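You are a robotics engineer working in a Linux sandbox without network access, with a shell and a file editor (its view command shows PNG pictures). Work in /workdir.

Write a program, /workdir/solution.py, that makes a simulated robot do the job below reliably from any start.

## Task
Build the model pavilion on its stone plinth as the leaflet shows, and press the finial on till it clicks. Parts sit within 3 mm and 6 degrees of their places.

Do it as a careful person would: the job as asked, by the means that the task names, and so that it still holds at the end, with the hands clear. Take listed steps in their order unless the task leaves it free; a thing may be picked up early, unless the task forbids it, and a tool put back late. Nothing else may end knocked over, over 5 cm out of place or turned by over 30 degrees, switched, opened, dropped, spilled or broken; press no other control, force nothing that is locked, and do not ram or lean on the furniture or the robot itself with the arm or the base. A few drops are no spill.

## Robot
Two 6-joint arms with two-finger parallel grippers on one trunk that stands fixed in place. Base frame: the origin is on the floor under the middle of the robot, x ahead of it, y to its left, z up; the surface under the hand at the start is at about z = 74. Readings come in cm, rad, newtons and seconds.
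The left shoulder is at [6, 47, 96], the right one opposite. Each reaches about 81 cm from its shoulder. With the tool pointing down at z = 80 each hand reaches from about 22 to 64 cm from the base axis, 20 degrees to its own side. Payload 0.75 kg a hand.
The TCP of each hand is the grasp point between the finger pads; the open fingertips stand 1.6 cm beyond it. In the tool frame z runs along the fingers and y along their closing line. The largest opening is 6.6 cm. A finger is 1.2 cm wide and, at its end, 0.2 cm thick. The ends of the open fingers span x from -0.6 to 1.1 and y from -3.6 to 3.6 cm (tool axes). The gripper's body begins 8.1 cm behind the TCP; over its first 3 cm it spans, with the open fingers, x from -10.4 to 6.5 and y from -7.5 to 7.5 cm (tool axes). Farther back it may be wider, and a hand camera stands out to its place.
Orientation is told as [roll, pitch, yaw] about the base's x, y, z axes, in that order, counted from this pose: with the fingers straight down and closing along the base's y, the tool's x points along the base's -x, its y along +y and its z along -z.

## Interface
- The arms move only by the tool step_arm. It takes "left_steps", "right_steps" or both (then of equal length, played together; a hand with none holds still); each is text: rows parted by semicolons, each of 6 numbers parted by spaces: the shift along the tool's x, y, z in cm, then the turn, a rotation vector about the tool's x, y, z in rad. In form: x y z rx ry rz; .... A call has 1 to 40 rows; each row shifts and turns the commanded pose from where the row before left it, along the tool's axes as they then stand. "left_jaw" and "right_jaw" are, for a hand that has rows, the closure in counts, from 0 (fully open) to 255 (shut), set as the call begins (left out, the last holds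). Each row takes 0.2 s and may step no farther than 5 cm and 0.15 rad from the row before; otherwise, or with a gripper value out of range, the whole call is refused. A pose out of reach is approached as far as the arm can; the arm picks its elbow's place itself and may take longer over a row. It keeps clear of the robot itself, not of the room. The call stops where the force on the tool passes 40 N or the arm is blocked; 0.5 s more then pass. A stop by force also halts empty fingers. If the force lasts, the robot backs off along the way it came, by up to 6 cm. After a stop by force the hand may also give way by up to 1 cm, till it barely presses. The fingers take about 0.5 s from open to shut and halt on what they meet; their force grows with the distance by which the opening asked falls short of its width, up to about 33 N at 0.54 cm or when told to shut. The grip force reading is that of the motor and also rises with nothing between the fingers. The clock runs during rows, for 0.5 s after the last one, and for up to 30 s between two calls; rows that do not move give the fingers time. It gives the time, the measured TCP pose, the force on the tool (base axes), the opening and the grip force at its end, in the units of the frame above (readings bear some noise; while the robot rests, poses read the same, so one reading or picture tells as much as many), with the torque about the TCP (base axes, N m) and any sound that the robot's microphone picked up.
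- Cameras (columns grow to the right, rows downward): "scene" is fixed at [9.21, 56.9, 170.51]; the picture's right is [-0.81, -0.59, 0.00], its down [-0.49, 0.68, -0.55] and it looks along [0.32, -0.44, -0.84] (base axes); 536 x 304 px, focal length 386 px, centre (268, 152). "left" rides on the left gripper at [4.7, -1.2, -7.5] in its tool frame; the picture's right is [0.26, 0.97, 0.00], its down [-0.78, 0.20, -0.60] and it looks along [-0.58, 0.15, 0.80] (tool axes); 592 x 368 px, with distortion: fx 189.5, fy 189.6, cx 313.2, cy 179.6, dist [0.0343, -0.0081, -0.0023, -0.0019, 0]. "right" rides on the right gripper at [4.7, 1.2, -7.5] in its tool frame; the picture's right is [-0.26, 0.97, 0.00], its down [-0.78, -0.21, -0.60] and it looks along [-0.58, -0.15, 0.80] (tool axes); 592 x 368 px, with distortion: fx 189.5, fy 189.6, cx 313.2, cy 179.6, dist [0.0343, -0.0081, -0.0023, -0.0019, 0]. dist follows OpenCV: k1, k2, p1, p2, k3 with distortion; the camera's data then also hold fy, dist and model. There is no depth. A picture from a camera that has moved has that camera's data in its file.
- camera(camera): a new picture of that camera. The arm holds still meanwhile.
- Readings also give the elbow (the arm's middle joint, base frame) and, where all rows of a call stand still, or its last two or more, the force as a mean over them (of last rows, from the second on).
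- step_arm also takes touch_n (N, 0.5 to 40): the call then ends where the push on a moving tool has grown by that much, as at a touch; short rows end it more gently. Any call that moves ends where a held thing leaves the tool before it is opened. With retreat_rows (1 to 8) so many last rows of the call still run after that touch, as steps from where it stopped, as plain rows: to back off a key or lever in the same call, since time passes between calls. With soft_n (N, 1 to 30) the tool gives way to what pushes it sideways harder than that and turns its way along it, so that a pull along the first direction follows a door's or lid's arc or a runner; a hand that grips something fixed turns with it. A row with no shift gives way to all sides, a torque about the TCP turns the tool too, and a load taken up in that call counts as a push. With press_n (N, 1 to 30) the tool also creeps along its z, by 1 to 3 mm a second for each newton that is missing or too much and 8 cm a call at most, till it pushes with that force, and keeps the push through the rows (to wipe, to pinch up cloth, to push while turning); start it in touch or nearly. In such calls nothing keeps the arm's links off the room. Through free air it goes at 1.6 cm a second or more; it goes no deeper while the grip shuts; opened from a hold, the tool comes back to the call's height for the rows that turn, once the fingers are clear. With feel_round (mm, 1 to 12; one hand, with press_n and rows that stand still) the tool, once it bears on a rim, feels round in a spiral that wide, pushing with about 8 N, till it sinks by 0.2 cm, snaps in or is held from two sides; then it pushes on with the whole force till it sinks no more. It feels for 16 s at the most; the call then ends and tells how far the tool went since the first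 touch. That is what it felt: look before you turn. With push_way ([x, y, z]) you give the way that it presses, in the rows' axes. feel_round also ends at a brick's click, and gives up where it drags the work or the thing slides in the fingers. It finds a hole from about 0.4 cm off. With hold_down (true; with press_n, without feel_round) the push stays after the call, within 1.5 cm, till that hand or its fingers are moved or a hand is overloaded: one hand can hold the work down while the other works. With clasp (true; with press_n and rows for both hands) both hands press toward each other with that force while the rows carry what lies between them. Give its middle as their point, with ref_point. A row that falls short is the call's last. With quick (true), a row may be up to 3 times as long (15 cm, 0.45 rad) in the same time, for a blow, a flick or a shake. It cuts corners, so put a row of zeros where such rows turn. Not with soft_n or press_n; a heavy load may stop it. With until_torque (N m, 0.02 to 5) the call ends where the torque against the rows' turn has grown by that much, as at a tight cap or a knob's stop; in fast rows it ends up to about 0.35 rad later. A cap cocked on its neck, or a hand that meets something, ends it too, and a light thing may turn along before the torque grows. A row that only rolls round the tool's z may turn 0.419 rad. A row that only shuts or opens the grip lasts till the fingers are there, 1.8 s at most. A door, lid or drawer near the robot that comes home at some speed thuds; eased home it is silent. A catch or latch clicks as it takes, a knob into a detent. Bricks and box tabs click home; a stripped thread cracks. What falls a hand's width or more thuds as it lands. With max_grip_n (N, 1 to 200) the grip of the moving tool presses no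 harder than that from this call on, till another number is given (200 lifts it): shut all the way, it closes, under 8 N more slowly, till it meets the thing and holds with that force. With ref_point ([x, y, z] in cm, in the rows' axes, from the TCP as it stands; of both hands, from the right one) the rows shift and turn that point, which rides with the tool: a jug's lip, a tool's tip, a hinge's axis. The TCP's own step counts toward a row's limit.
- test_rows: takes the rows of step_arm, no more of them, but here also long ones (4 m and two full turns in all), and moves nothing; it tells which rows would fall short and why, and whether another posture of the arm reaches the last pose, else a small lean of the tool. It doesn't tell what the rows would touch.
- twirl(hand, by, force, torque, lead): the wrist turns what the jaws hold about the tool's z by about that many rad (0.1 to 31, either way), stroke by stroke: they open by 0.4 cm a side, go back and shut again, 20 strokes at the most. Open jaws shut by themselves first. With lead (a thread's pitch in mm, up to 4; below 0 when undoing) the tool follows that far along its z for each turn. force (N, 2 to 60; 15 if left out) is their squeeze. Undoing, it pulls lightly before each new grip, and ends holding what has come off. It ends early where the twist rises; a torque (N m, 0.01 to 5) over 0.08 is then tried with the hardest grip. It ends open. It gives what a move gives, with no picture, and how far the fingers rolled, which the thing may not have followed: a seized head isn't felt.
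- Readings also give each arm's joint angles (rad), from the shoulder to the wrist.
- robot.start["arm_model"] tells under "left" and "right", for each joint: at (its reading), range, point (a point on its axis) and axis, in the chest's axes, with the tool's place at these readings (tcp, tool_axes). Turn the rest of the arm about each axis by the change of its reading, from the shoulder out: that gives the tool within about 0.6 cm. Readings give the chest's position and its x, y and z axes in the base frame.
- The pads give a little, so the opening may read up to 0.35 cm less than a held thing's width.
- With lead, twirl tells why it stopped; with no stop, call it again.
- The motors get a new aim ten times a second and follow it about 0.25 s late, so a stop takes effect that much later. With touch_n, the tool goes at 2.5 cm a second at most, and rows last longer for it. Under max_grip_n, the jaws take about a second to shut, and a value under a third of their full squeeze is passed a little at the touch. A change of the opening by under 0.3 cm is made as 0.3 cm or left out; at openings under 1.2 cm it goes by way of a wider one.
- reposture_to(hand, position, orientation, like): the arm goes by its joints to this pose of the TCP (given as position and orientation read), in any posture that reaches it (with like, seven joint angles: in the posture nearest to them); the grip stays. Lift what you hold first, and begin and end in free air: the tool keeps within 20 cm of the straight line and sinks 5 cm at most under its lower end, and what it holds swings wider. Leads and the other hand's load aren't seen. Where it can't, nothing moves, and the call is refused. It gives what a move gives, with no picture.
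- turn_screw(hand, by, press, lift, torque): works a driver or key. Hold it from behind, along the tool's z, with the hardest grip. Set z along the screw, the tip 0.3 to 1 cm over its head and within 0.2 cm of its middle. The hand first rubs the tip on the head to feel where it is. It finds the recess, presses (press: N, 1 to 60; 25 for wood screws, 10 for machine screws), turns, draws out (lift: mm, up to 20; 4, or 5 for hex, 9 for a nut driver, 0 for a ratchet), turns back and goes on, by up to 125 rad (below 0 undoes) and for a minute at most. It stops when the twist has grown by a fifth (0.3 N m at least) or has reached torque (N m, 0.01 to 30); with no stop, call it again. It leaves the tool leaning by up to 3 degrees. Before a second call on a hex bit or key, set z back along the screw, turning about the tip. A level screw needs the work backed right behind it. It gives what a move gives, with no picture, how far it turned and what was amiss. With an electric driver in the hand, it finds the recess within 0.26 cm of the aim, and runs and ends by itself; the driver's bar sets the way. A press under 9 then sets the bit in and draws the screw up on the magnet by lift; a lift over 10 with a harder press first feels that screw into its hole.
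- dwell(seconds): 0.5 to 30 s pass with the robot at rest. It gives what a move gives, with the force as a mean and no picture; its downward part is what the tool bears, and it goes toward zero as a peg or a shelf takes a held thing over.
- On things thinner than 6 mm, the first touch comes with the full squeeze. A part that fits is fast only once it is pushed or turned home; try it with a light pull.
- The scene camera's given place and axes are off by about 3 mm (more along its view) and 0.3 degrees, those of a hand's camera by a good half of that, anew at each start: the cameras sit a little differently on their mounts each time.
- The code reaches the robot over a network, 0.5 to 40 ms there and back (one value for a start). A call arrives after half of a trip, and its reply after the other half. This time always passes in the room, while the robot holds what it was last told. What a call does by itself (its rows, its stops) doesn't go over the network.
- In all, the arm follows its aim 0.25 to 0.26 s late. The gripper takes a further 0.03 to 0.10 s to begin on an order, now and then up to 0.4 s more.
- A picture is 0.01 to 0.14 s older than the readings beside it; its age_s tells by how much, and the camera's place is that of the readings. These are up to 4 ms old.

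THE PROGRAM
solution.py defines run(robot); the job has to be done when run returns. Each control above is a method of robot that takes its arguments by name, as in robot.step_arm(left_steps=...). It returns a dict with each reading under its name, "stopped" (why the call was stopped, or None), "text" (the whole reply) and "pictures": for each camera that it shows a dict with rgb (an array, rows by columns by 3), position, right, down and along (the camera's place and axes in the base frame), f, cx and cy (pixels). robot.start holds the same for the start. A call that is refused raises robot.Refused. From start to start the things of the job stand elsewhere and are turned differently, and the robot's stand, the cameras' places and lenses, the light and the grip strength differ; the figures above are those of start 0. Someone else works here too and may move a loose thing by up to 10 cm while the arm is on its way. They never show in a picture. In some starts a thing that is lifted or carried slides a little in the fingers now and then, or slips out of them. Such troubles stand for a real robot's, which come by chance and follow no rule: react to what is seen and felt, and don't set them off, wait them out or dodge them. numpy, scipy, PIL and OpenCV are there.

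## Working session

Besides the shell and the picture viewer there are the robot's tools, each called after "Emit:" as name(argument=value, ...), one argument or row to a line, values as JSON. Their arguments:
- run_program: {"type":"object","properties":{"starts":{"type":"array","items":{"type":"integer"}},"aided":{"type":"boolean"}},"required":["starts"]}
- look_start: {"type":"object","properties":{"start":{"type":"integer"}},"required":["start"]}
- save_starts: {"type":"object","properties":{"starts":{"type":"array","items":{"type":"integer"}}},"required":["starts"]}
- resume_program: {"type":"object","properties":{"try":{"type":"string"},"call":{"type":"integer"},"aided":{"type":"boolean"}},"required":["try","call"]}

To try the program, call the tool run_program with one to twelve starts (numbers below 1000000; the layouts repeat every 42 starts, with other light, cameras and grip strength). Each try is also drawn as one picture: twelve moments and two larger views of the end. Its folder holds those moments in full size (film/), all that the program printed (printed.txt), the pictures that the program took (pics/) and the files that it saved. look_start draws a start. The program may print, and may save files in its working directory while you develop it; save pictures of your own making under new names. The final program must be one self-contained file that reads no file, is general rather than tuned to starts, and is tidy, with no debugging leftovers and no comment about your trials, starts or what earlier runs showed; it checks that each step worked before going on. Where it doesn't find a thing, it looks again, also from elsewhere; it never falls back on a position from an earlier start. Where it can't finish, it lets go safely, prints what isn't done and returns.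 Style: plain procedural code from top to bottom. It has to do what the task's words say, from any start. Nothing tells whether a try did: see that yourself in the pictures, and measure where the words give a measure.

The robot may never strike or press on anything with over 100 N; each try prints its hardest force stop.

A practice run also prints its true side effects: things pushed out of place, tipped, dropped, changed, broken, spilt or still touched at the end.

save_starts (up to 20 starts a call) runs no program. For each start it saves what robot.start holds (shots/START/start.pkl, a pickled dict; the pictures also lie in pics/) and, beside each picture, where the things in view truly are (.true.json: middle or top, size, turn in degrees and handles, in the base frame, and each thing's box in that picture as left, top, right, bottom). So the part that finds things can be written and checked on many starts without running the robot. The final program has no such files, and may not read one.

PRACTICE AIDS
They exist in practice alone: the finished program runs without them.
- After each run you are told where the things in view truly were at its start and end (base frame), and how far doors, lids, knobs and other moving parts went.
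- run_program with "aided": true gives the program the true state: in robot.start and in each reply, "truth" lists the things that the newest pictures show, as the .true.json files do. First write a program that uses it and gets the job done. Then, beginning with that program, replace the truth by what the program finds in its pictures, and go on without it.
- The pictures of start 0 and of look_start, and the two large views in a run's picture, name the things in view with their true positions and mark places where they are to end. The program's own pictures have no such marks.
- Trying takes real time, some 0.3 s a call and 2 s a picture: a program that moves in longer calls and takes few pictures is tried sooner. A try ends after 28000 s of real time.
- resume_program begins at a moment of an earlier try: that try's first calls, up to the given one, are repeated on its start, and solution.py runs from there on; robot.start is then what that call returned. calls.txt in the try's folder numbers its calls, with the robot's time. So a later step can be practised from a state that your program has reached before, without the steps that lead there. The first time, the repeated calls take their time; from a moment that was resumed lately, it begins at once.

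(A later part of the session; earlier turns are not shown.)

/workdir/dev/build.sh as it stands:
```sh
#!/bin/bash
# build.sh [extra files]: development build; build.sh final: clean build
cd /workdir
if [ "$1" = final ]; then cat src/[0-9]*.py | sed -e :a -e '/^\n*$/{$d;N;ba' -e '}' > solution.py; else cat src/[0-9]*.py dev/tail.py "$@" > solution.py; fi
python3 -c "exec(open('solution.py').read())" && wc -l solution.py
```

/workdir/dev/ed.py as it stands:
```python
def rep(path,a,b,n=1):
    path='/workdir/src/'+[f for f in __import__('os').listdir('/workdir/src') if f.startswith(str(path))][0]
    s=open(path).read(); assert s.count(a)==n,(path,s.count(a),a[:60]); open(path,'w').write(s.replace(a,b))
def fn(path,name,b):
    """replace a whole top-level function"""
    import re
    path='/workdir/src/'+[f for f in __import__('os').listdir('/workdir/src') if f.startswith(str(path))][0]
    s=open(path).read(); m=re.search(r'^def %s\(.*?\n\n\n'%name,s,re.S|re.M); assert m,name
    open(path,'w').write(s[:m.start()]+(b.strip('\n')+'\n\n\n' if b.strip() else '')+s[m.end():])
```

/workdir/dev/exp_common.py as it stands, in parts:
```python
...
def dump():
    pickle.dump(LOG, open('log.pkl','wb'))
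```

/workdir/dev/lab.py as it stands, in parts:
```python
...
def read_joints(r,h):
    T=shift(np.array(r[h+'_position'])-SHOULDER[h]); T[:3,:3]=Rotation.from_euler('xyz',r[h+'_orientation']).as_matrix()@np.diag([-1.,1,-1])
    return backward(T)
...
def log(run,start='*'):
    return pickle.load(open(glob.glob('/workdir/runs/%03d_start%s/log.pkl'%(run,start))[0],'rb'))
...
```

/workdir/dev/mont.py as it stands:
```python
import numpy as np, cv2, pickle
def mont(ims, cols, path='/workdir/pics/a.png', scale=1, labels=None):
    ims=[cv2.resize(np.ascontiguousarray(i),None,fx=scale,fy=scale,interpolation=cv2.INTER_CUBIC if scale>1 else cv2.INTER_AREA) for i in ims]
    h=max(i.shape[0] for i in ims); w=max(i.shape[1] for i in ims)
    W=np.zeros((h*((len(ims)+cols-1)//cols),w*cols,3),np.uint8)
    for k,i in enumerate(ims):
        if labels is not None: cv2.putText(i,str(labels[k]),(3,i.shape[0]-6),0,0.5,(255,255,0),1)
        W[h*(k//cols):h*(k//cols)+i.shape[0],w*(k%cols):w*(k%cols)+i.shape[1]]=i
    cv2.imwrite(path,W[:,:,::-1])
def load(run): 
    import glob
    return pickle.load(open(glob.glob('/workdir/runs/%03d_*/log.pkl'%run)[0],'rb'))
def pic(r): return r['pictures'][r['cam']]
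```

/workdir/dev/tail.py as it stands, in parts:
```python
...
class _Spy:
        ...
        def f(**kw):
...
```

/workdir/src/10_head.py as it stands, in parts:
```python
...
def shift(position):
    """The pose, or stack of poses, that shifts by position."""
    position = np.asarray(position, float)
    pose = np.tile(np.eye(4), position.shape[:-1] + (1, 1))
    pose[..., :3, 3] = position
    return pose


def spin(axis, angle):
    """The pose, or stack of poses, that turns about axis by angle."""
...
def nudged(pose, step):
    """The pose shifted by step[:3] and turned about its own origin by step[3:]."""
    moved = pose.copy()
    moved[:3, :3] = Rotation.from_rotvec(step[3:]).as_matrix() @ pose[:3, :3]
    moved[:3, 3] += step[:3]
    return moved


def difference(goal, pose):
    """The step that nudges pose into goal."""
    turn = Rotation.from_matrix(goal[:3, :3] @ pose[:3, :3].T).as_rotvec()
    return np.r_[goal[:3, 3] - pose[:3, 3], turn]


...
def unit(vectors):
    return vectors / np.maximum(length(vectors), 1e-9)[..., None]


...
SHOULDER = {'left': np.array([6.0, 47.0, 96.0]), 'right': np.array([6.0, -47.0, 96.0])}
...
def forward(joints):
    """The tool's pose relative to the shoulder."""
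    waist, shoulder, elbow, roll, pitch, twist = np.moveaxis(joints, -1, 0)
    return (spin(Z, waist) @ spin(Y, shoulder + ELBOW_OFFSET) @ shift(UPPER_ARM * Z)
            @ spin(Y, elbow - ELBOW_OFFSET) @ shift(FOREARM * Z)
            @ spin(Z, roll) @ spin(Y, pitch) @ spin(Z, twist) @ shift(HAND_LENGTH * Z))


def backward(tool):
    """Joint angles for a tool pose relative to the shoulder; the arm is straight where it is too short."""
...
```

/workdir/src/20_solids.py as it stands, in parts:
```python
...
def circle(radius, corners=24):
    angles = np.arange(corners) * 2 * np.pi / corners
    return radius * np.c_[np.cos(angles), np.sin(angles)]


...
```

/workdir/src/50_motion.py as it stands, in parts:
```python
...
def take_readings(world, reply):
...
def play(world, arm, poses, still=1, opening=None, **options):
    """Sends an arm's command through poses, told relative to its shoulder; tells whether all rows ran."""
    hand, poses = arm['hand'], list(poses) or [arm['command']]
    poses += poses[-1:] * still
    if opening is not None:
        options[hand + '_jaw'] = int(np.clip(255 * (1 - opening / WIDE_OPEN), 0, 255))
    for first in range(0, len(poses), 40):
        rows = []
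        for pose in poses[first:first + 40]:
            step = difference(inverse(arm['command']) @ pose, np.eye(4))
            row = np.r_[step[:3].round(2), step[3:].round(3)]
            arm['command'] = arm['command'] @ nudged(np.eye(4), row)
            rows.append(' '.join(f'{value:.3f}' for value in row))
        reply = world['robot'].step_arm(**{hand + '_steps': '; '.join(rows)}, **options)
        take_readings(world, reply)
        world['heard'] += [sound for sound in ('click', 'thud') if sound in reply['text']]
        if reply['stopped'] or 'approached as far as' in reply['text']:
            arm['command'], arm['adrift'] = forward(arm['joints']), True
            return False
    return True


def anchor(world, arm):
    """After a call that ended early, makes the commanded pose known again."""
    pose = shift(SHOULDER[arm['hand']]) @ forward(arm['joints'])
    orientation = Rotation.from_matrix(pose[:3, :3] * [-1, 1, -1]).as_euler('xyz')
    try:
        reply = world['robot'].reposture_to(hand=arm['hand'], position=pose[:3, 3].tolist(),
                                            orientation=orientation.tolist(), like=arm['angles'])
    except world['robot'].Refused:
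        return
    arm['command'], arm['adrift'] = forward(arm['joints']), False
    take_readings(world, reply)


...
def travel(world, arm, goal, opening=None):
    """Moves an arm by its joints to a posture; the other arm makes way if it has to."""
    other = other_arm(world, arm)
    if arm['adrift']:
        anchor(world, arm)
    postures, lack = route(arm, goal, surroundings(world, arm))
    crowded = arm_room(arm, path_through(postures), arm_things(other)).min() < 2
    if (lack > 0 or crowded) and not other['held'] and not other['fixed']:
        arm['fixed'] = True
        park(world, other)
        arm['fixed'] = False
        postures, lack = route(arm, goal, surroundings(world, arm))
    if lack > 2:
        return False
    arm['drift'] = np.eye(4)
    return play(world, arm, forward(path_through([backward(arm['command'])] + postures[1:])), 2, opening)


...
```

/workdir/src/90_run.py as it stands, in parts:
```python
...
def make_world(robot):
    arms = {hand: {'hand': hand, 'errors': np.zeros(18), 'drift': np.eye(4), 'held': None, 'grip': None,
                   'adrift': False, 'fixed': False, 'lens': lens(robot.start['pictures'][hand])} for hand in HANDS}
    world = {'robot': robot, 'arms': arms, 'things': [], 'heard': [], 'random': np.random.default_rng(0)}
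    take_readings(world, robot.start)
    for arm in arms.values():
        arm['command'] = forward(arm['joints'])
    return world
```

```bash
cd /workdir/dev; cp t.py feas.py; cat > t.py <<'E'
from ed import *
fn(50,'anchor','''
def anchor(world, arm):
    """Tells the robot the commanded pose outright, since rows only add to it."""
    pose = shift(SHOULDER[arm['hand']]) @ arm['command']
    orientation = Rotation.from_matrix(pose[:3, :3] * [-1, 1, -1]).as_euler('xyz')
    try:
        take_readings(world, world['robot'].reposture_to(hand=arm['hand'], position=pose[:3, 3].tolist(),
                                                         orientation=orientation.tolist(), like=arm['angles']))
    except world['robot'].Refused:
        pass
''')
rep(50,"""    if arm['adrift']:
        anchor(world, arm)
""","""    anchor(world, arm)
""")
rep(50,"arm['command'], arm['adrift'] = forward(arm['joints']), True","arm['command'] = forward(arm['joints'])")
rep(90,"'adrift': False, ","")
E
python3 t.py; cat > x2.py <<'E'
def trial(robot):
    world=make_world(robot); arm=world['arms']['right']; rng=np.random.default_rng(1); out=[]
    for r,tilt,head in ((45,.3,0),(62,.8,.6),(72,.9,0)):
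        q=backward(spin(Z,-0.05)@shift([r,0,-4])@spin(Z,head)@spin(Y,np.pi-tilt))
        travel(world,arm,q,1); a=arm['joints']; anchor(world,arm); print(((arm['joints']-a)*1000).round(1))
        seq=[np.array([1,1,-1,1,1,1])*.001*k for k in [30,-30,30,-30]+list(range(-29,1))+list(range(-1,-27,-2))]
        c=seq[-1]
        for k in range(25):
            c=np.clip(c+rng.choice([-1,1],6)*rng.choice([0,2,6,12,25],6)*.001,-.035,.035); seq.append(c)
        for c in seq:
            play(world,arm,[forward(q+c)],0); out.append(np.r_[backward(arm['command'])-q,arm['joints']-q])
    _pk.dump(np.array(out),open('play.pkl','wb'))
E
cd ..; dev/build.sh dev/x2.py
```

```text
1140 solution.py
```

Emit:
run_program(
  starts=[0,2,3,4],
)

```text
start 0: the program ran to its end; ended at 126 s after 157 calls; force stops 0; side effects: none; picture: runs/018_start0/film.png
truly, at the start (base frame, cm): 
truly, at the end (base frame, cm): 
[-0.2  0.1  0.7  0.8 -2.7 -2.7]
[ 0.2 -0.1  0.1 -0.  -0.2  0.1]
[0. 0. 0. 0. 0. 0.]
Traceback (most recent call last):
  File "solution.py", line 1124, in run
    try: (globals().get('trial') or _run)(_Spy(robot))
         ~~~~~~~~~~~~~~~~~~~~~~~~~~~~~~~~^^^^^^^^^^^^^
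  File "solution.py", line 1139, in trial
    play(world,arm,[forward(q+c)],0); out.append(np.r_[backward(arm['command'])-q,arm['joints']-q])
    ~~~~^^^^^^^^^^^^^^^^^^^^^^^^^^^^
  File "solution.py", line 638, in play
    reply = world['robot'].step_arm(**{hand + '_steps': '; '.join(rows)}, **options)
  File "solution.py", line 1094, in f
    r=getattr(s.r,name)(**kw); e['reply']=q=dict(r)
Refused: row 1 steps farther than a row can; nothing moved
calls 157 pictures 0 cpu 2 real 69

start 2: the program ran to its end; ended at 128 s after 157 calls; force stops 0; side effects: none; picture: runs/018_start2/film.png
truly, at the start (base frame, cm): 
truly, at the end (base frame, cm): 
[ 0.  -0.7  1.4 -0.  -2.7  0. ]
[ 0.1  5.  -6.6  0.6 -1.1 -1. ]
[ 0.  -0.4  1.2 -0.1 -4.8  0.1]
Traceback (most recent call last):
  File "solution.py", line 1124, in run
    try: (globals().get('trial') or _run)(_Spy(robot))
         ~~~~~~~~~~~~~~~~~~~~~~~~~~~~~~~~^^^^^^^^^^^^^
  File "solution.py", line 1139, in trial
    play(world,arm,[forward(q+c)],0); out.append(np.r_[backward(arm['command'])-q,arm['joints']-q])
    ~~~~^^^^^^^^^^^^^^^^^^^^^^^^^^^^
  File "solution.py", line 638, in play
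    reply = world['robot'].step_arm(**{hand + '_steps': '; '.join(rows)}, **options)
  File "solution.py", line 1094, in f
    r=getattr(s.r,name)(**kw); e['reply']=q=dict(r)
Refused: row 1 steps farther than a row can; nothing moved
calls 157 pictures 0 cpu 3 real 69

start 3: the program ran to its end; ended at 125 s after 157 calls; force stops 0; side effects: none; picture: runs/018_start3/film.png
truly, at the start (base frame, cm): 
truly, at the end (base frame, cm): 
[-0.4 -2.4  5.5  0.9 -3.1 -2.9]
[-0.8  0.3 -0.5  0.1  0.7 -0.5]
[0. 0. 0. 0. 0. 0.]
Traceback (most recent call last):
  File "solution.py", line 1124, in run
    try: (globals().get('trial') or _run)(_Spy(robot))
         ~~~~~~~~~~~~~~~~~~~~~~~~~~~~~~~~^^^^^^^^^^^^^
  File "solution.py", line 1139, in trial
    play(world,arm,[forward(q+c)],0); out.append(np.r_[backward(arm['command'])-q,arm['joints']-q])
    ~~~~^^^^^^^^^^^^^^^^^^^^^^^^^^^^
  File "solution.py", line 638, in play
    reply = world['robot'].step_arm(**{hand + '_steps': '; '.join(rows)}, **options)
  File "solution.py", line 1094, in f
    r=getattr(s.r,name)(**kw); e['reply']=q=dict(r)
Refused: row 1 steps farther than a row can; nothing moved
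calls 157 pictures 0 cpu 2 real 68

start 4: the program ran to its end; ended at 124 s after 157 calls; force stops 0; side effects: none; picture: runs/018_start4/film.png
truly, at the start (base frame, cm): 
truly, at the end (base frame, cm): 
[ 0.2 -2.3  6.4  0.3 -4.1 -0.9]
[ 0.5  0.7  0.5  0.1 -2.5  1.1]
[ 1.6  1.6 -4.8 -6.6 -0.8  7.5]
Traceback (most recent call last):
  File "solution.py", line 1124, in run
    try: (globals().get('trial') or _run)(_Spy(robot))
         ~~~~~~~~~~~~~~~~~~~~~~~~~~~~~~~~^^^^^^^^^^^^^
  File "solution.py", line 1139, in trial
    play(world,arm,[forward(q+c)],0); out.append(np.r_[backward(arm['command'])-q,arm['joints']-q])
    ~~~~^^^^^^^^^^^^^^^^^^^^^^^^^^^^
  File "solution.py", line 638, in play
    reply = world['robot'].step_arm(**{hand + '_steps': '; '.join(rows)}, **options)
  File "solution.py", line 1094, in f
    r=getattr(s.r,name)(**kw); e['reply']=q=dict(r)
Refused: row 1 steps farther than a row can; nothing moved
calls 157 pictures 0 cpu 2 real 70
```

```bash
cd /workdir/dev; cat > t.py <<'E'
exec(open('/workdir/dev/lab.py').read())
ims=[]
for st in (0,2,3,4):
    A=pickle.load(open('../runs/018_start%d/play.pkl'%st,'rb')).reshape(3,-1,12)*1000
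    for p in range(3):
        L=A[p,:,:6]-A[p,:,6:]; print(st,p,'f',abs(L[2]-L[3]).round(1)/2,'g',((L[2]+L[3])/2).round(1))
    if st in(0,3):
      for p in (1,2):
        for j in range(6):
            im=np.full((230,230,3),255,np.uint8); c=A[p,:,j]; q=A[p,:,6+j]; q=q-(q[2]+q[3])/2
            P=np.c_[115+3.1*c,115-3.1*q].astype(np.int32); cv2.polylines(im,[P],False,(200,200,200))
            for k,x in enumerate(P): cv2.circle(im,tuple(x.tolist()),1 if k>3 else 3,(0,0,255) if k<47 else (255,0,0),-1)
            ims.append(im)
mont(ims,6)
E
python3 t.py
```

```text
Traceback (most recent call last):
  File "/workdir/dev/t.py", line 4, in <module>
    A=pickle.load(open('../runs/018_start%d/play.pkl'%st,'rb')).reshape(3,-1,12)*1000
                  ~~~~^^^^^^^^^^^^^^^^^^^^^^^^^^^^^^^^^^^^^^^^
FileNotFoundError: [Errno 2] No such file or directory: '../runs/018_start0/play.pkl'
```

View /workdir/pics/a.png

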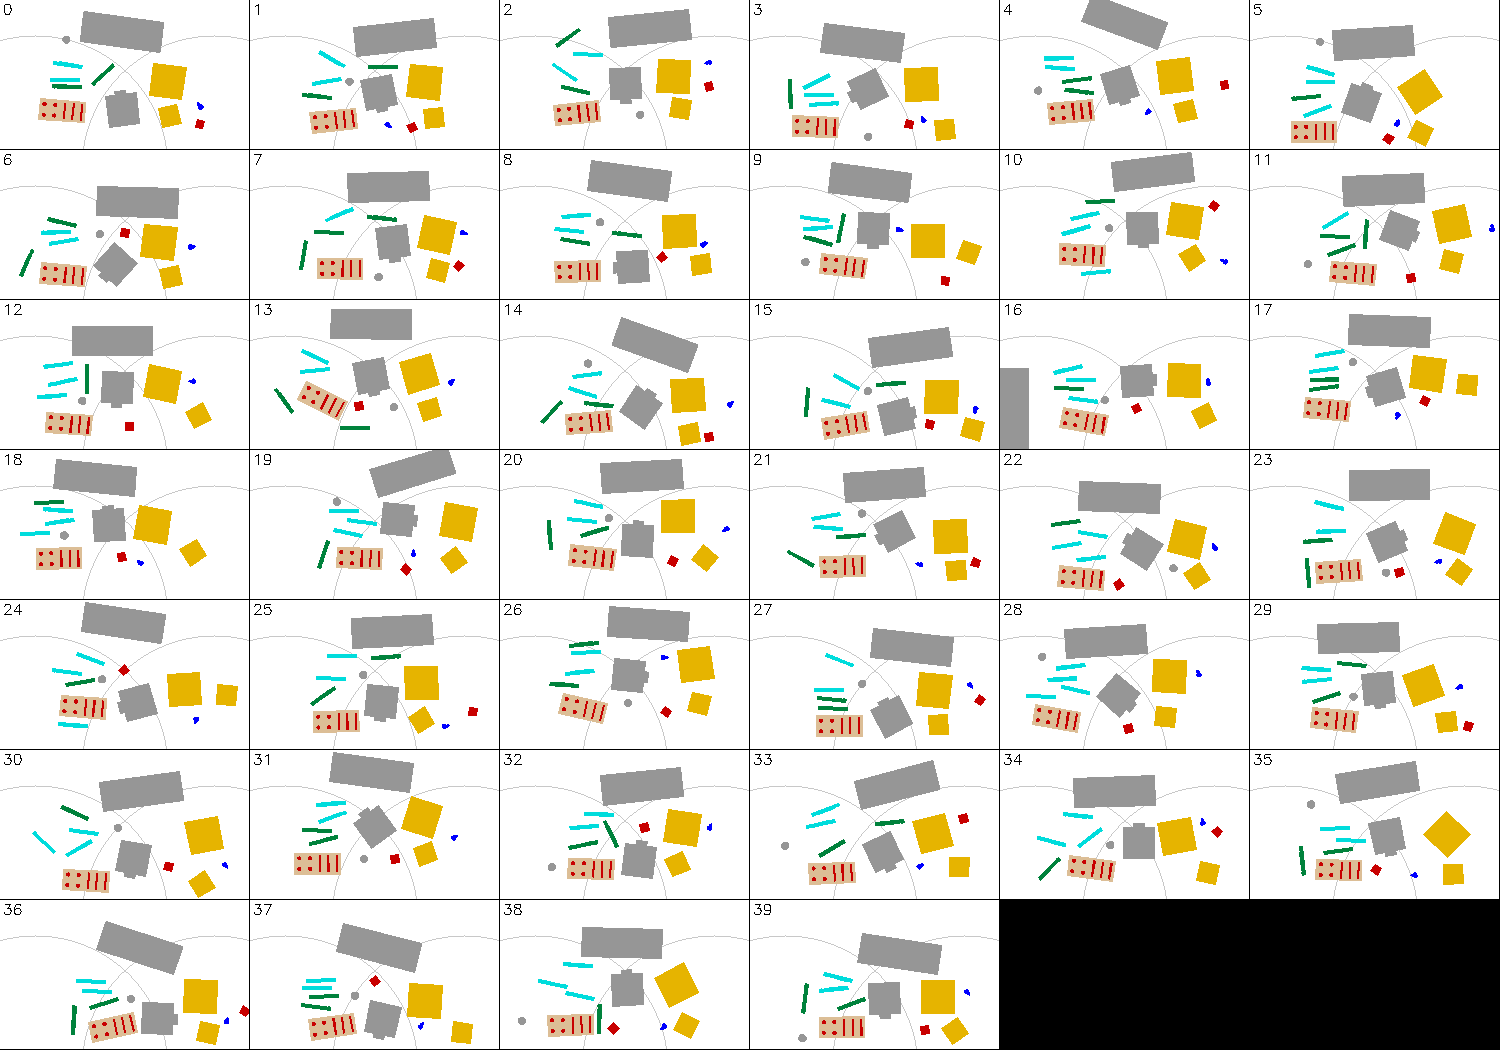

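```bash
cd /workdir/dev; rm ../pics/a.png; cat > t.py <<'E'
exec(open('/workdir/dev/lab.py').read())
ims=[]
for st in (0,2,3,4):
    E=[e for e in log(18,st) if e['op']=='step_arm' and 'reply' in e and ';' not in e['kw']['right_steps']]
    A=np.array([np.r_[backward(e['cmd']['right']),read_joints(e['reply'],'right')] for e in E])[:144].reshape(2,-1,12)*1000
    for p in range(2):
        L=A[p,:,:6]-A[p,:,6:]; print(st,p,'f',abs(L[2]-L[3]).round(1)/2,'g',((L[2]+L[3])/2).round(1))
        if st in(0,3):
          for j in range(6):
            im=np.full((230,230,3),255,np.uint8); c=A[p,:,j]; q=A[p,:,6+j]; q=q-(q[2]+q[3])/2; c=c-(c[2]+c[3])/2
            P=np.c_[115+3.1*c,115-3.1*q].astype(np.int32); cv2.polylines(im,[P],False,(200,200,200))
            for k,x in enumerate(P): cv2.circle(im,tuple(x.tolist()),1 if k>3 else 3,(0,0,255) if k<47 else (255,0,0),-1)
            ims.append(im)
mont(ims,6)
E
python3 t.py
```

```text
Traceback (most recent call last):
  File "/workdir/dev/t.py", line 4, in <module>
    E=[e for e in log(18,st) if e['op']=='step_arm' and 'reply' in e and ';' not in e['kw']['right_steps']]
                                                                                    ~~~~~~~^^^^^^^^^^^^^^^
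KeyError: 'right_steps'
```

View /workdir/pics/a.png

```text
The path /workdir/pics/a.png does not exist. Please provide a valid path.
```

```bash
cd /workdir/dev; sed -i "s/e\['kw'\]\['right_steps'\]/e['kw'].get('right_steps',';')/" t.py; python3 t.py
```

```text
0 0 f [ 3.25 11.1   7.2   3.75  0.6   8.4 ] g [  0.9 -17.7  -8.8  -0.4  -0.8  -0.4]
0 1 f [ 0.75 13.65  6.15  3.75  1.2   7.3 ] g [ -1.5 -14.7 -25.8   2.3   3.4   2.9]
2 0 f [ 3.35 12.15  8.95  1.3   3.3   6.8 ] g [ -2.6 -16.4  -8.    3.7  -3.1  -4.4]
2 1 f [ 1.7  12.05  5.6   5.3   1.65  6.15] g [ -0.5 -21.8  -3.5  12.3  -7.7  -9.2]
3 0 f [ 2.   14.45 13.45  5.3   6.9   5.15] g [ -1.4 -16.2  -8.4   0.6  -4.6   1.8]
3 1 f [ 1.35 14.2  10.1   1.25  7.65 11.25] g [ -2.2 -23.  -11.3   6.1   1.2  -1.5]
4 0 f [0.2  6.2  4.55 3.9  3.05 5.4 ] g [ -6.6 -10.8 -16.5  -0.1  -0.2  -6. ]
4 1 f [ 4.1  19.45 18.75  1.35 10.7  14.35] g [ -3.6 -19.6 -21.2   1.5   8.6   0.9]
```

View /workdir/pics/a.png

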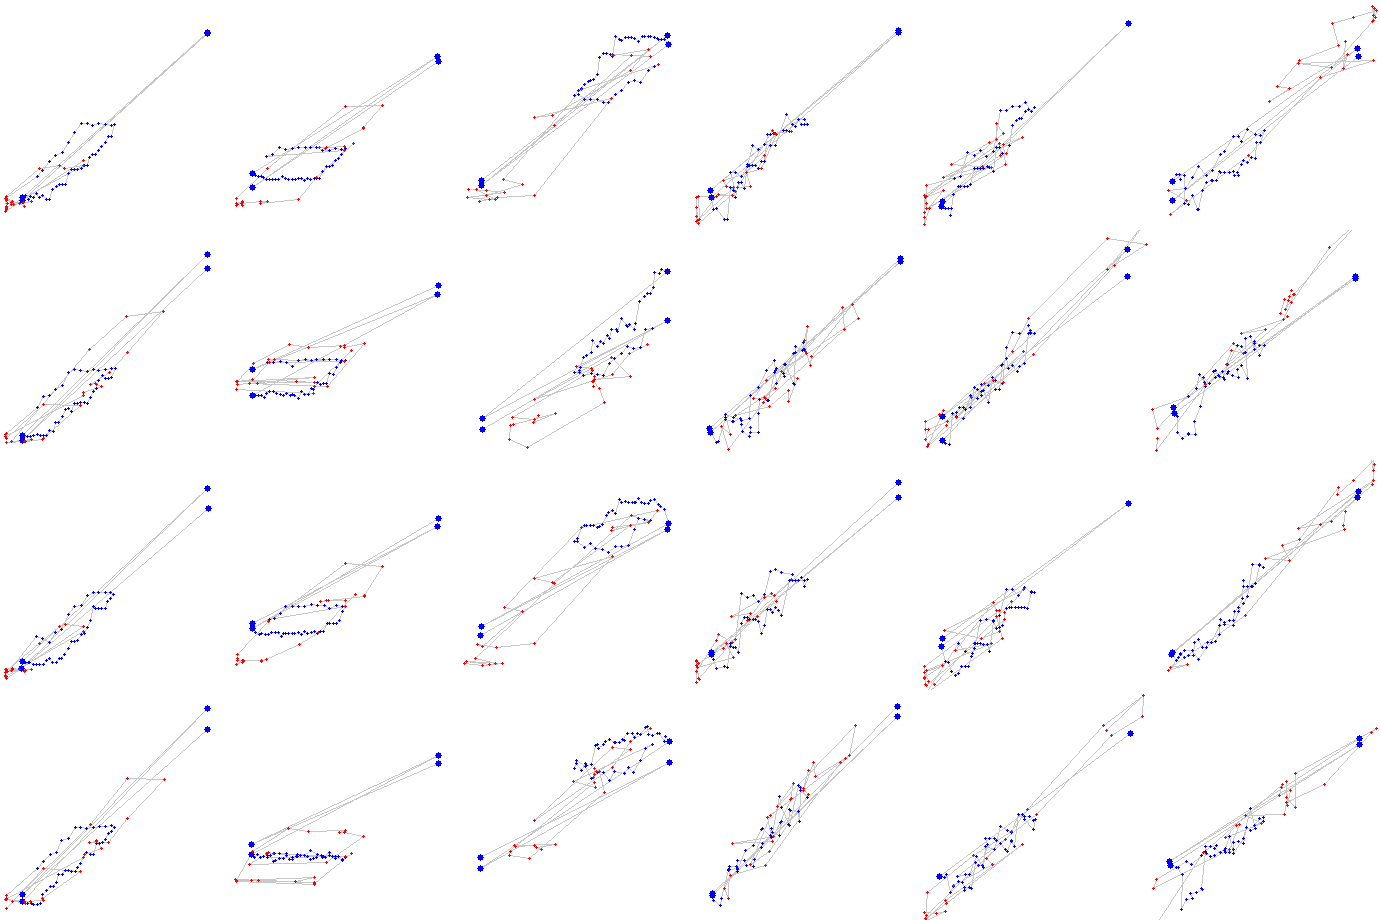

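```bash
cd /workdir/dev; cat > t.py <<'E'
exec(open('/workdir/dev/lab.py').read())
R=Rotation
H={'none':lambda r:r}
for d in (2,3,4):
    H['quat%d'%d]=lambda r,d=d:R.from_quat(r.as_quat().round(d))
    H['rv%d'%d]=lambda r,d=d:R.from_rotvec(r.as_rotvec().round(d))
    H['eu%d'%d]=lambda r,d=d:R.from_euler('xyz',r.as_euler('xyz').round(d))
    H['mat%d'%d]=lambda r,d=d:R.from_matrix(r.as_matrix().round(d))
for d in (0,1): H['deg%d'%d]=lambda r,d=d:R.from_euler('xyz',r.as_euler('xyz',True).round(d),True)
F=np.diag([-1.,1,-1])
D=[]
for st in (0,2,3,4):
    E=[e for e in log(18,st) if e['op']=='step_arm' and 'reply' in e and ';' not in e['kw'].get('right_steps',';')]
    D+=[E[:72],E[72:144]]
print(D[0][5]['reply']['text'])
for e in D[1][4:22]: print(e['kw']['right_steps'],'|',e['reply']['right_position'],e['reply']['right_orientation'],e['reply']['right_joint angles'])
for E in D[:4]:
    A=np.array([backward(e['cmd']['right'])-read_joints(e['reply'],'right') for e in E[12:34]])*1000
    print([np.std(A[k:]-A[:-k],0).round(1) for k in (1,2,4)])
E
python3 t.py
```

```text
time_s: 13.9
left_position: [36.8, 47.03, 111.64]
left_orientation: [-0.004, -0.27, 0.002]
left_ft_force: [6.4, -1.2, 3.7]
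left_torque: [-0.01, 0.02, 0.11]
left_width: 6.6
left_grasp_force: 0.1
left_joint angles: [-0.002, -0.333, 0.0, 1.751, 0.003, 1.454, -0.002]
left_elbow: [1.79, 47.0, 126.29]
right_position: [50.32, -50.9, 91.19]
right_orientation: [-0.034, -0.297, -0.035]
right_ft_force: [5.5, -1.3, -0.5]
right_torque: [0.05, 0.06, -0.05]
right_width: 1.01
right_grasp_force: 0.0
right_joint angles: [-0.077, 0.208, 0.0, 1.843, -0.031, 0.792, -0.019]
right_elbow: [17.99, -47.9, 124.08]
right joints allow a turn about the tool's z of: [2.967, -2.967]
chest position: [-0.01, 0.02, 96.01]
chest axes: [[1.0, 0.0, 0.0], [0.0, 1.0, 0.0], [0.0, 0.0, 1.0]]
-0.030 0.060 0.050 -0.002 -0.001 0.001 | [66.87, -52.29, 90.07] [-0.043, -0.754, 0.56] [-0.237, 0.641, 0.0, 1.337, 0.775, 0.714, -1.265]
-0.020 0.060 0.050 -0.002 -0.000 0.001 | [66.86, -52.3, 90.06] [-0.043, -0.754, 0.56] [-0.237, 0.641, 0.0, 1.337, 0.775, 0.714, -1.265]
-0.030 0.060 0.050 -0.002 -0.001 0.001 | [66.81, -52.11, 90.14] [-0.033, -0.757, 0.56] [-0.237, 0.641, 0.0, 1.335, 0.784, 0.724, -1.271]
-0.030 0.060 0.050 -0.002 -0.000 0.001 | [66.82, -52.1, 90.17] [-0.035, -0.758, 0.562] [-0.237, 0.641, 0.0, 1.335, 0.784, 0.724, -1.271]
-0.030 0.060 0.050 -0.001 -0.000 0.001 | [66.91, -52.1, 90.25] [-0.037, -0.759, 0.564] [-0.237, 0.641, 0.0, 1.332, 0.784, 0.724, -1.271]
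-0.030 0.060 0.050 -0.002 -0.001 0.001 | [66.93, -52.12, 90.28] [-0.038, -0.759, 0.566] [-0.237, 0.641, 0.0, 1.332, 0.782, 0.724, -1.271]
-0.020 0.060 0.050 -0.002 -0.000 0.002 | [66.93, -52.12, 90.28] [-0.038, -0.759, 0.566] [-0.237, 0.641, 0.0, 1.332, 0.782, 0.724, -1.271]
-0.030 0.060 0.060 -0.002 -0.001 0.001 | [66.97, -52.13, 90.35] [-0.035, -0.761, 0.56] [-0.237, 0.641, 0.0, 1.33, 0.784, 0.724, -1.269]
-0.030 0.060 0.050 -0.002 0.000 0.001 | [67.0, -52.04, 90.41] [-0.033, -0.761, 0.558] [-0.236, 0.641, 0.0, 1.328, 0.782, 0.726, -1.264]
-0.030 0.060 0.050 -0.002 -0.000 0.001 | [67.08, -52.03, 90.65] [-0.03, -0.763, 0.556] [-0.236, 0.641, 0.0, 1.319, 0.778, 0.735, -1.255]
-0.020 0.060 0.050 -0.002 -0.001 0.001 | [67.14, -51.88, 90.67] [-0.031, -0.763, 0.558] [-0.232, 0.641, 0.0, 1.319, 0.778, 0.731, -1.255]
-0.030 0.060 0.050 -0.002 -0.000 0.001 | [67.15, -51.87, 90.69] [-0.031, -0.765, 0.557] [-0.232, 0.641, 0.0, 1.319, 0.778, 0.731, -1.255]
-0.030 0.060 0.050 -0.001 -0.000 0.001 | [67.15, -51.76, 90.69] [-0.03, -0.764, 0.558] [-0.23, 0.641, 0.0, 1.319, 0.778, 0.731, -1.255]
-0.020 0.060 0.050 -0.002 -0.001 0.001 | [67.15, -51.61, 90.7] [-0.028, -0.764, 0.558] [-0.229, 0.641, 0.0, 1.319, 0.778, 0.731, -1.253]
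-0.030 0.060 0.050 -0.002 -0.000 0.001 | [67.18, -51.59, 90.73] [-0.026, -0.768, 0.553] [-0.229, 0.641, 0.0, 1.319, 0.784, 0.731, -1.253]
-0.030 0.060 0.050 -0.002 -0.000 0.001 | [67.19, -51.51, 90.76] [-0.017, -0.77, 0.55] [-0.229, 0.641, 0.0, 1.319, 0.789, 0.735, -1.253]
-0.020 0.060 0.050 -0.002 -0.001 0.001 | [67.24, -51.41, 90.8] [-0.019, -0.771, 0.55] [-0.227, 0.641, 0.0, 1.319, 0.791, 0.731, -1.253]
-0.030 0.060 0.050 -0.002 -0.000 0.001 | [67.24, -51.41, 90.8] [-0.019, -0.771, 0.55] [-0.227, 0.641, 0.0, 1.319, 0.791, 0.731, -1.253]
[array([1.2, 0.8, 1.8, 2.6, 2.4, 1.9]), array([1.5, 1.3, 2.6, 3.1, 3.3, 2.4]), array([1.6, 2. , 3.1, 4. , 3.3, 2.8])]
[array([1.3, 1.2, 2.2, 4.5, 3.7, 4.3]), array([1.6, 1.3, 2.5, 5.7, 4.3, 4.9]), array([2.1, 2. , 2.8, 6.1, 5.5, 5.4])]
[array([1.4, 1.3, 1.7, 3.1, 3.2, 2.4]), array([1.6, 1.5, 1.8, 3.6, 4.3, 2.7]), array([2.3, 2.3, 2.4, 4.2, 4.1, 3.6])]
[array([1.1, 0.8, 2.4, 2. , 3.9, 2.3]), array([1.4, 1.1, 3.1, 3.1, 5.2, 2.7]), array([1.3, 1.4, 3.9, 2.8, 5.9, 3.3])]
```

```bash
cd /workdir/dev; sed -i '/^print(D\[0\]/,$d' t.py; cat >> t.py <<'E'
for name,h in H.items():
  for fl in (np.eye(3),F):
    o=[]
    for acc in (0,1):
        res=[]
        for E in D:
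            C=E[0]['cmd']['right'].copy(); A=[]
            for e in E[1:34]:
                C=C@nudged(np.eye(4),np.array(e['kw']['right_steps'].split(),float)); K=C.copy(); K[:3,:3]=h(R.from_matrix(C[:3,:3]@fl)).as_matrix()@fl
                if acc: C=K
                A.append(backward(K)-np.delete(e['reply']['right_joint angles'],2))
            res.append(np.diff(np.array(A)[10:],axis=0))
        o.append(np.std(np.vstack(res),0)[[0,3,4,5]].round(4)*1000)
    print(name,int(fl[0,0]),*o)
# pose reading against joint readings
for E in D[:4]:
    A=np.array([difference(forward(read_joints(e['reply'],'right')),forward(np.delete(e['reply']['right_joint angles'],2))) for e in E]); print(A.mean(0),A.std(0)*[1,1,1,1e3,1e3,1e3])
A=np.array([np.delete(e['reply']['right_joint angles'],2) for E in D for e in E]); print(abs(np.exp(4096j*A).mean(0)))
E
python3 t.py
```

```text
none 1 [1.2 2.9 3.2 2.2] [1.2 2.9 3.2 2.2]
none -1 [1.2 2.9 3.2 2.2] [1.2 2.9 3.2 2.2]
quat2 1 [2.9 9.6 8.3 8.2] [1.2 2.9 3.3 2.2]
quat2 -1 [2.9 9.6 8.3 8.2] [1.2 2.9 3.3 2.2]
rv2 1 [1.8 4.5 5.5 4.3] [1.2 2.9 3.3 2.2]
rv2 -1 [1.8 5.6 5.7 5.1] [1.2 2.9 3.3 2.2]
eu2 1 [2.1 5.6 7.4 6.7] [1.2 2.9 3.3 2.2]
eu2 -1 [2.1 5.3 7.4 5.7] [1.2 2.9 3.3 2.2]
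mat2 1 [1.5 4.3 4.4 3.9] [1.2 2.9 3.3 2.2]
mat2 -1 [1.5 4.3 4.4 3.9] [1.2 2.9 3.3 2.2]
quat3 1 [1.3 3.4 3.4 2.8] [1.3 3.1 3.3 2.4]
quat3 -1 [1.3 3.4 3.4 2.8] [1.3 3.1 3.3 2.4]
rv3 1 [1.2 3.1 3.2 2.4] [1.2 2.9 3.2 2.2]
rv3 -1 [1.2 3.1 3.2 2.4] [1.3 3.  3.3 2.2]
eu3 1 [1.2 3.  3.3 2.3] [1.2 2.9 3.2 2.3]
eu3 -1 [1.2 2.9 3.2 2.3] [1.2 2.9 3.2 2.3]
mat3 1 [1.2 3.  3.2 2.2] [1.2 3.  3.2 2.3]
mat3 -1 [1.2 3.  3.2 2.2] [1.2 3.  3.2 2.3]
quat4 1 [1.2 2.9 3.2 2.2] [1.2 2.9 3.2 2.2]
quat4 -1 [1.2 2.9 3.2 2.2] [1.2 2.9 3.2 2.2]
rv4 1 [1.2 2.9 3.2 2.2] [1.2 2.9 3.2 2.2]
rv4 -1 [1.2 2.9 3.2 2.2] [1.2 2.9 3.2 2.2]
eu4 1 [1.2 2.9 3.2 2.2] [1.2 2.9 3.2 2.2]
eu4 -1 [1.2 2.9 3.2 2.2] [1.2 2.9 3.2 2.2]
mat4 1 [1.2 2.9 3.2 2.2] [1.2 2.9 3.2 2.2]
mat4 -1 [1.2 2.9 3.2 2.2] [1.2 2.9 3.2 2.2]
deg0 1 [2.6 8.  9.6 9.2] [1.2 2.9 3.3 2.2]
deg0 -1 [2.6 8.  9.6 9.2] [1.2 2.9 3.3 2.2]
deg1 1 [1.3 3.2 3.3 2.7] [1.3 3.1 3.3 2.4]
deg1 -1 [1.3 3.2 3.3 2.7] [1.3 3.1 3.3 2.4]
[ 0.    -0.005 -0.002  0.    -0.    -0.001] [0.022 0.024 0.034 0.818 1.1   1.044]
[-0.     0.    -0.007  0.001 -0.    -0.   ] [0.018 0.034 0.041 0.702 1.128 1.219]
[ 0.009 -0.004  0.006  0.    -0.001 -0.001] [0.026 0.03  0.031 0.813 1.287 1.083]
[ 0.001  0.008  0.038  0.001 -0.001 -0.001] [0.019 0.039 0.03  0.729 0.871 1.114]
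[0.079 0.207 0.128 0.029 0.038 0.063]
```

```bash
cd /workdir/dev; cat > x2.py <<'E'
def trial(robot):
    world=make_world(robot); arm=world['arms']['right']; out={}
    q=backward(spin(Z,-0.05)@shift([62,0,-4])@spin(Z,.6)@spin(Y,np.pi-.8))
    travel(world,arm,q,1)
    def series(name,f,n=24):
        arm['command']=forward(q); anchor(world,arm); A=[]
        for k in range(n): f(k+1); A.append(np.r_[np.delete(arm['angles'],2),arm['joints'],backward(arm['command'])])
        out[name]=np.array(A)
    def rp(j):
        arm['command']=forward(j); anchor(world,arm)
    e=np.eye(6)*.001
    series('still',lambda k:play(world,arm,[],0),6)
    series('twist',lambda k:play(world,arm,[forward(q+k*e[5])],0))
    series('pitch',lambda k:play(world,arm,[forward(q+k*e[4])],0))
    series('pitch_rp',lambda k:rp(q+k*e[4]))
    series('roll_rp',lambda k:rp(q+k*e[3]))
    series('waist_rp',lambda k:rp(q+k*e[0]*.5))
    series('side',lambda k:play(world,arm,[shift(.04*k*Y)@forward(q)],0))
    series('down',lambda k:play(world,arm,[shift(-.1*k*Z)@forward(q)],0))
    series('down_rp',lambda k:rp(backward(shift(-.1*k*Z)@forward(q))))
    _pk.dump((q,out),open('play.pkl','wb'))
E
cd ..; dev/build.sh dev/x2.py
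```

```text
1149 solution.py
```

Emit:
run_program(
  starts=[0],
)

```text
start 0: the program ran to its end; ended at 161 s after 211 calls; force stops 0; side effects: none; picture: runs/019_start0/film.png
truly, at the start (base frame, cm): 
truly, at the end (base frame, cm): 
calls 211 pictures 0 cpu 2 real 85
```

```bash
cd /workdir/dev; cat > t.py <<'E'
exec(open('/workdir/dev/lab.py').read())
q,out=pickle.load(open(sorted(glob.glob('../runs/*/play.pkl'))[-1],'rb'))
for k,A in out.items():
    print(k,'cmd end',((A[-1,12:]-q)*1000).round())
    for j in range(6):
        d=((A[:,j]-q[j])*1000).round().astype(int); print('  ',j,*(d if np.ptp(d) else d[:1]))
E
python3 t.py
```

```text
still cmd end [-0. -0.  0. -0.  0.  0.]
   0 6
   1 11
   2 7
   3 -6
   4 6
   5 4
twist cmd end [-0. -0.  0.  0. -0. 24.]
   0 6 6 6 6 6 6 6 4 4 4 4 4 4 4 4 4 4 4 4 4 4 4 4 4
   1 11 11 11 11 11 11 12 12 12 12 12 12 12 12 12 12 12 12 12 12 12 12 12 12
   2 7 7 7 7 7 7 5 5 5 7 7 7 7 9 9 9 9 9 9 9 9 9 9 9
   3 -6 -6 -6 -5 -3 -3 -3 -3 -3 -3 -3 -3 -3 1 1 1 1 1 1 1 1 1 1 1
   4 6 6 6 7 7 7 7 7 7 -5 -6 -6 -6 -1 0 0 0 0 0 0 0 0 0 0
   5 4 4 4 4 4 4 4 4 4 4 4 4 4 4 5 5 5 5 5 5 5 5 12 12
pitch cmd end [-0.  0. -0. -0. 25.  0.]
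   0 4
   1 12
   2 9 9 9 9 9 9 7 7 7 9 9 9 9 9 9 9 9 9 9 9 9 9 9 9
   3 -12 -12 -12 -12 -12 -12 -12 -13 -13 -12 -13 -10 -10 -10 -10 -8 -8 -8 -8 -8 -8 -8 -8 -8
   4 7 7 7 7 7 7 11 11 11 11 11 7 14 18 18 18 18 16 18 18 18 18 28 30
   5 11 11 11 11 11 11 11 11 11 11 11 7 7 7 7 7 7 7 7 7 5 5 5 5
pitch_rp cmd end [-0. -0.  0.  0. 24.  0.]
   0 4
   1 12
   2 9
   3 -6 -6 -6 -6 -6 -5 -5 -5 -5 -5 -5 -5 -5 -5 -5 -5 -5 -5 -5 -5 -5 -3 -3 -3
   4 11 11 11 11 11 7 7 7 7 7 16 14 14 14 13 13 13 21 21 21 21 21 21 21
   5 5 5 5 5 5 2 2 2 2 2 2 2 2 2 2 2 2 2 2 2 2 2 2 2
roll_rp cmd end [-0. -0.  0. 24.  0.  0.]
   0 4
   1 12
   2 9
   3 1 1 1 1 1 1 1 1 1 1 9 8 8 8 8 8 6 16 16 16 16 16 16 16
   4 4 4 4 4 4 4 4 4 4 4 4 2 2 2 2 2 2 2 2 2 2 2 2 2
   5 -2
waist_rp cmd end [12.  0. -0. -0.  0.  0.]
   0 4 4 4 4 4 4 4 4 4 4 4 4 4 4 4 4 4 4 4 4 4 6 6 6
   1 12 12 12 12 14 14 14 14 14 14 14 14 14 14 14 14 14 14 14 14 14 14 14 14
   2 9
   3 6 6 6 6 -6 -6 -6 -8 -8 -8 -8 -8 -8 -8 -8 -8 -8 -8 -10 -10 -10 -10 -10 -10
   4 2 2 2 2 6 6 6 6 6 6 6 4 4 4 4 2 2 2 6 6 6 6 6 6
   5 -2 -2 -2 -2 0 0 0 2 2 2 2 4 4 4 4 4 4 5 5 5 5 5 5 5
side cmd end [ 19.  -7.  12.  -2. -16.  12.]
   0 6 6 6 6 6 6 6 6 6 6 6 6 6 6 6 6 6 6 6 6 8 8 11 11
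   1 12 12 12 12 12 12 12 12 12 14 12 12 12 12 12 12 12 12 12 12 12 12 12 12
   2 9 9 11 11 11 11 11 11 11 11 11 12 12 12 12 16 16 16 19 19 19 19 19 19
   3 2 2 4 4 4 4 4 4 4 4 4 4 4 4 4 4 4 4 4 4 4 4 4 4
   4 4 2 -1 -1 -1 -1 -1 -1 -1 -1 -5 -5 -5 -8 -8 -10 -10 -10 -12 -12 -13 -13 -13 -13
   5 0 -2 -3 -3 -3 -3 -3 -3 -3 -3 -3 -3 -3 -3 -3 -3 -3 -3 -3 -3 -3 -3 -3 -3
down cmd end [ -0.  33.  26.  49. -39. -65.]
   0 4
   1 12 12 12 16 18 19 19 21 23 25 26 26 28 28 30 30 33 37 37 37 40 40 44 44
   2 18 18 18 18 18 18 18 18 18 18 18 18 19 19 21 23 23 23 26 28 28 28 28 30
   3 4 4 6 9 9 11 11 16 18 22 22 23 29 29 32 34 34 35 41 42 44 44 48 51
   4 0 0 0 -3 -3 -5 -5 -10 -10 -13 -13 -13 -19 -19 -20 -24 -24 -24 -27 -29 -31 -31 -34 -36
   5 -3 -7 -9 -14 -14 -17 -17 -21 -24 -28 -30 -30 -37 -38 -44 -45 -45 -49 -54 -58 -59 -61 -65 -70
down_rp cmd end [ -0.  33.  26.  49. -39. -65.]
   0 4
   1 37 37 37 37 37 37 37 37 37 37 37 37 37 37 37 37 37 37 37 37 39 42 42 42
   2 19 19 19 19 19 19 19 19 19 19 19 19 19 19 19 23 23 24 24 24 24 24 24 28
   3 6 6 6 8 11 13 15 16 20 22 22 27 27 29 30 34 35 37 39 41 42 46 46 49
   4 0 0 0 -1 -6 -6 -6 -10 -12 -13 -13 -17 -17 -19 -19 -24 -24 -26 -27 -29 -29 -33 -33 -34
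   5 -14 -14 -14 -14 -16 -17 -19 -23 -26 -28 -30 -35 -37 -38 -40 -45 -47 -51 -54 -56 -56 -61 -61 -66
```

```bash
cd /workdir/dev; cat > t.py <<'E'
exec(open('/workdir/dev/lab.py').read())
import warnings; warnings.simplefilter('ignore')
q,out=pickle.load(open(sorted(glob.glob('../runs/*/play.pkl'))[-1],'rb'))
R=Rotation; H={'none':lambda M:M}
rd=lambda x,g:np.round(x/g)*g
def gs(M,a,b,g):
    M=rd(M,g); N=np.zeros((3,3)); N[:,a]=unit(M[:,a]); N[:,b]=unit(M[:,b]-N[:,a]*(N[:,a]@M[:,b])); c=3-a-b; N[:,c]=np.cross(N[:,(c+1)%3],N[:,(c+2)%3]); return N
for g in (.01,.005,.02,np.radians(.5),np.radians(1)):
    for s in ('xyz','XYZ','ZYZ','zxy','yxz','ZXZ'): H['eu%s %.4f'%(s,g)]=lambda M,s=s,g=g:R.from_euler(s,rd(R.from_matrix(M).as_euler(s),g)).as_matrix()
    H['rv %.4f'%g]=lambda M,g=g:R.from_rotvec(rd(R.from_matrix(M).as_rotvec(),g)).as_matrix()
    H['q %.4f'%g]=lambda M,g=g:R.from_quat(rd(R.from_matrix(M).as_quat(),g)).as_matrix()
    for a,b in ((2,0),(2,1),(0,1),(0,2),(1,2)): H['gs%d%d %.4f'%(a,b,g)]=lambda M,a=a,b=b,g=g:gs(M,a,b,g)
f=np.array([0,0,0,3.5,2,6])*.001
for names in (('pitch_rp','roll_rp','waist_rp'),('twist','pitch')):
  res=[]
  for name,h in H.items():
    for fl in (np.eye(3),np.diag([-1.,1,-1])):
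        r=[]
        for k in names:
            A=out[k]; x=A[0,:6].copy()
            for a in A:
                K=forward(a[12:]); K[:3,:3]=h(K[:3,:3]@fl)@fl; c=backward(K); x=np.clip(x,c-f,c+f); r.append(x-a[:6])
        res.append((np.sqrt(np.mean(np.array(r)[:,3:]**2))*1000,name,fl[0,0]))
  print(*sorted(res)[:5],sep='\n'); print()
E
python3 t.py
```

```text
(np.float64(3.703602338614375), 'gs02 0.0050', np.float64(-1.0))
(np.float64(3.703602338614375), 'gs02 0.0050', np.float64(1.0))
(np.float64(3.8554224819746485), 'gs01 0.0050', np.float64(-1.0))
(np.float64(3.8554224819746485), 'gs01 0.0050', np.float64(1.0))
(np.float64(3.8827757457591434), 'euzxy 0.0050', np.float64(1.0))

(np.float64(4.967679908298018), 'none', np.float64(-1.0))
(np.float64(4.967679908298018), 'none', np.float64(1.0))
(np.float64(5.333795776826283), 'euyxz 0.0050', np.float64(1.0))
(np.float64(5.5829731251320585), 'euZXZ 0.0050', np.float64(1.0))
(np.float64(5.613081239564758), 'rv 0.0050', np.float64(1.0))
```

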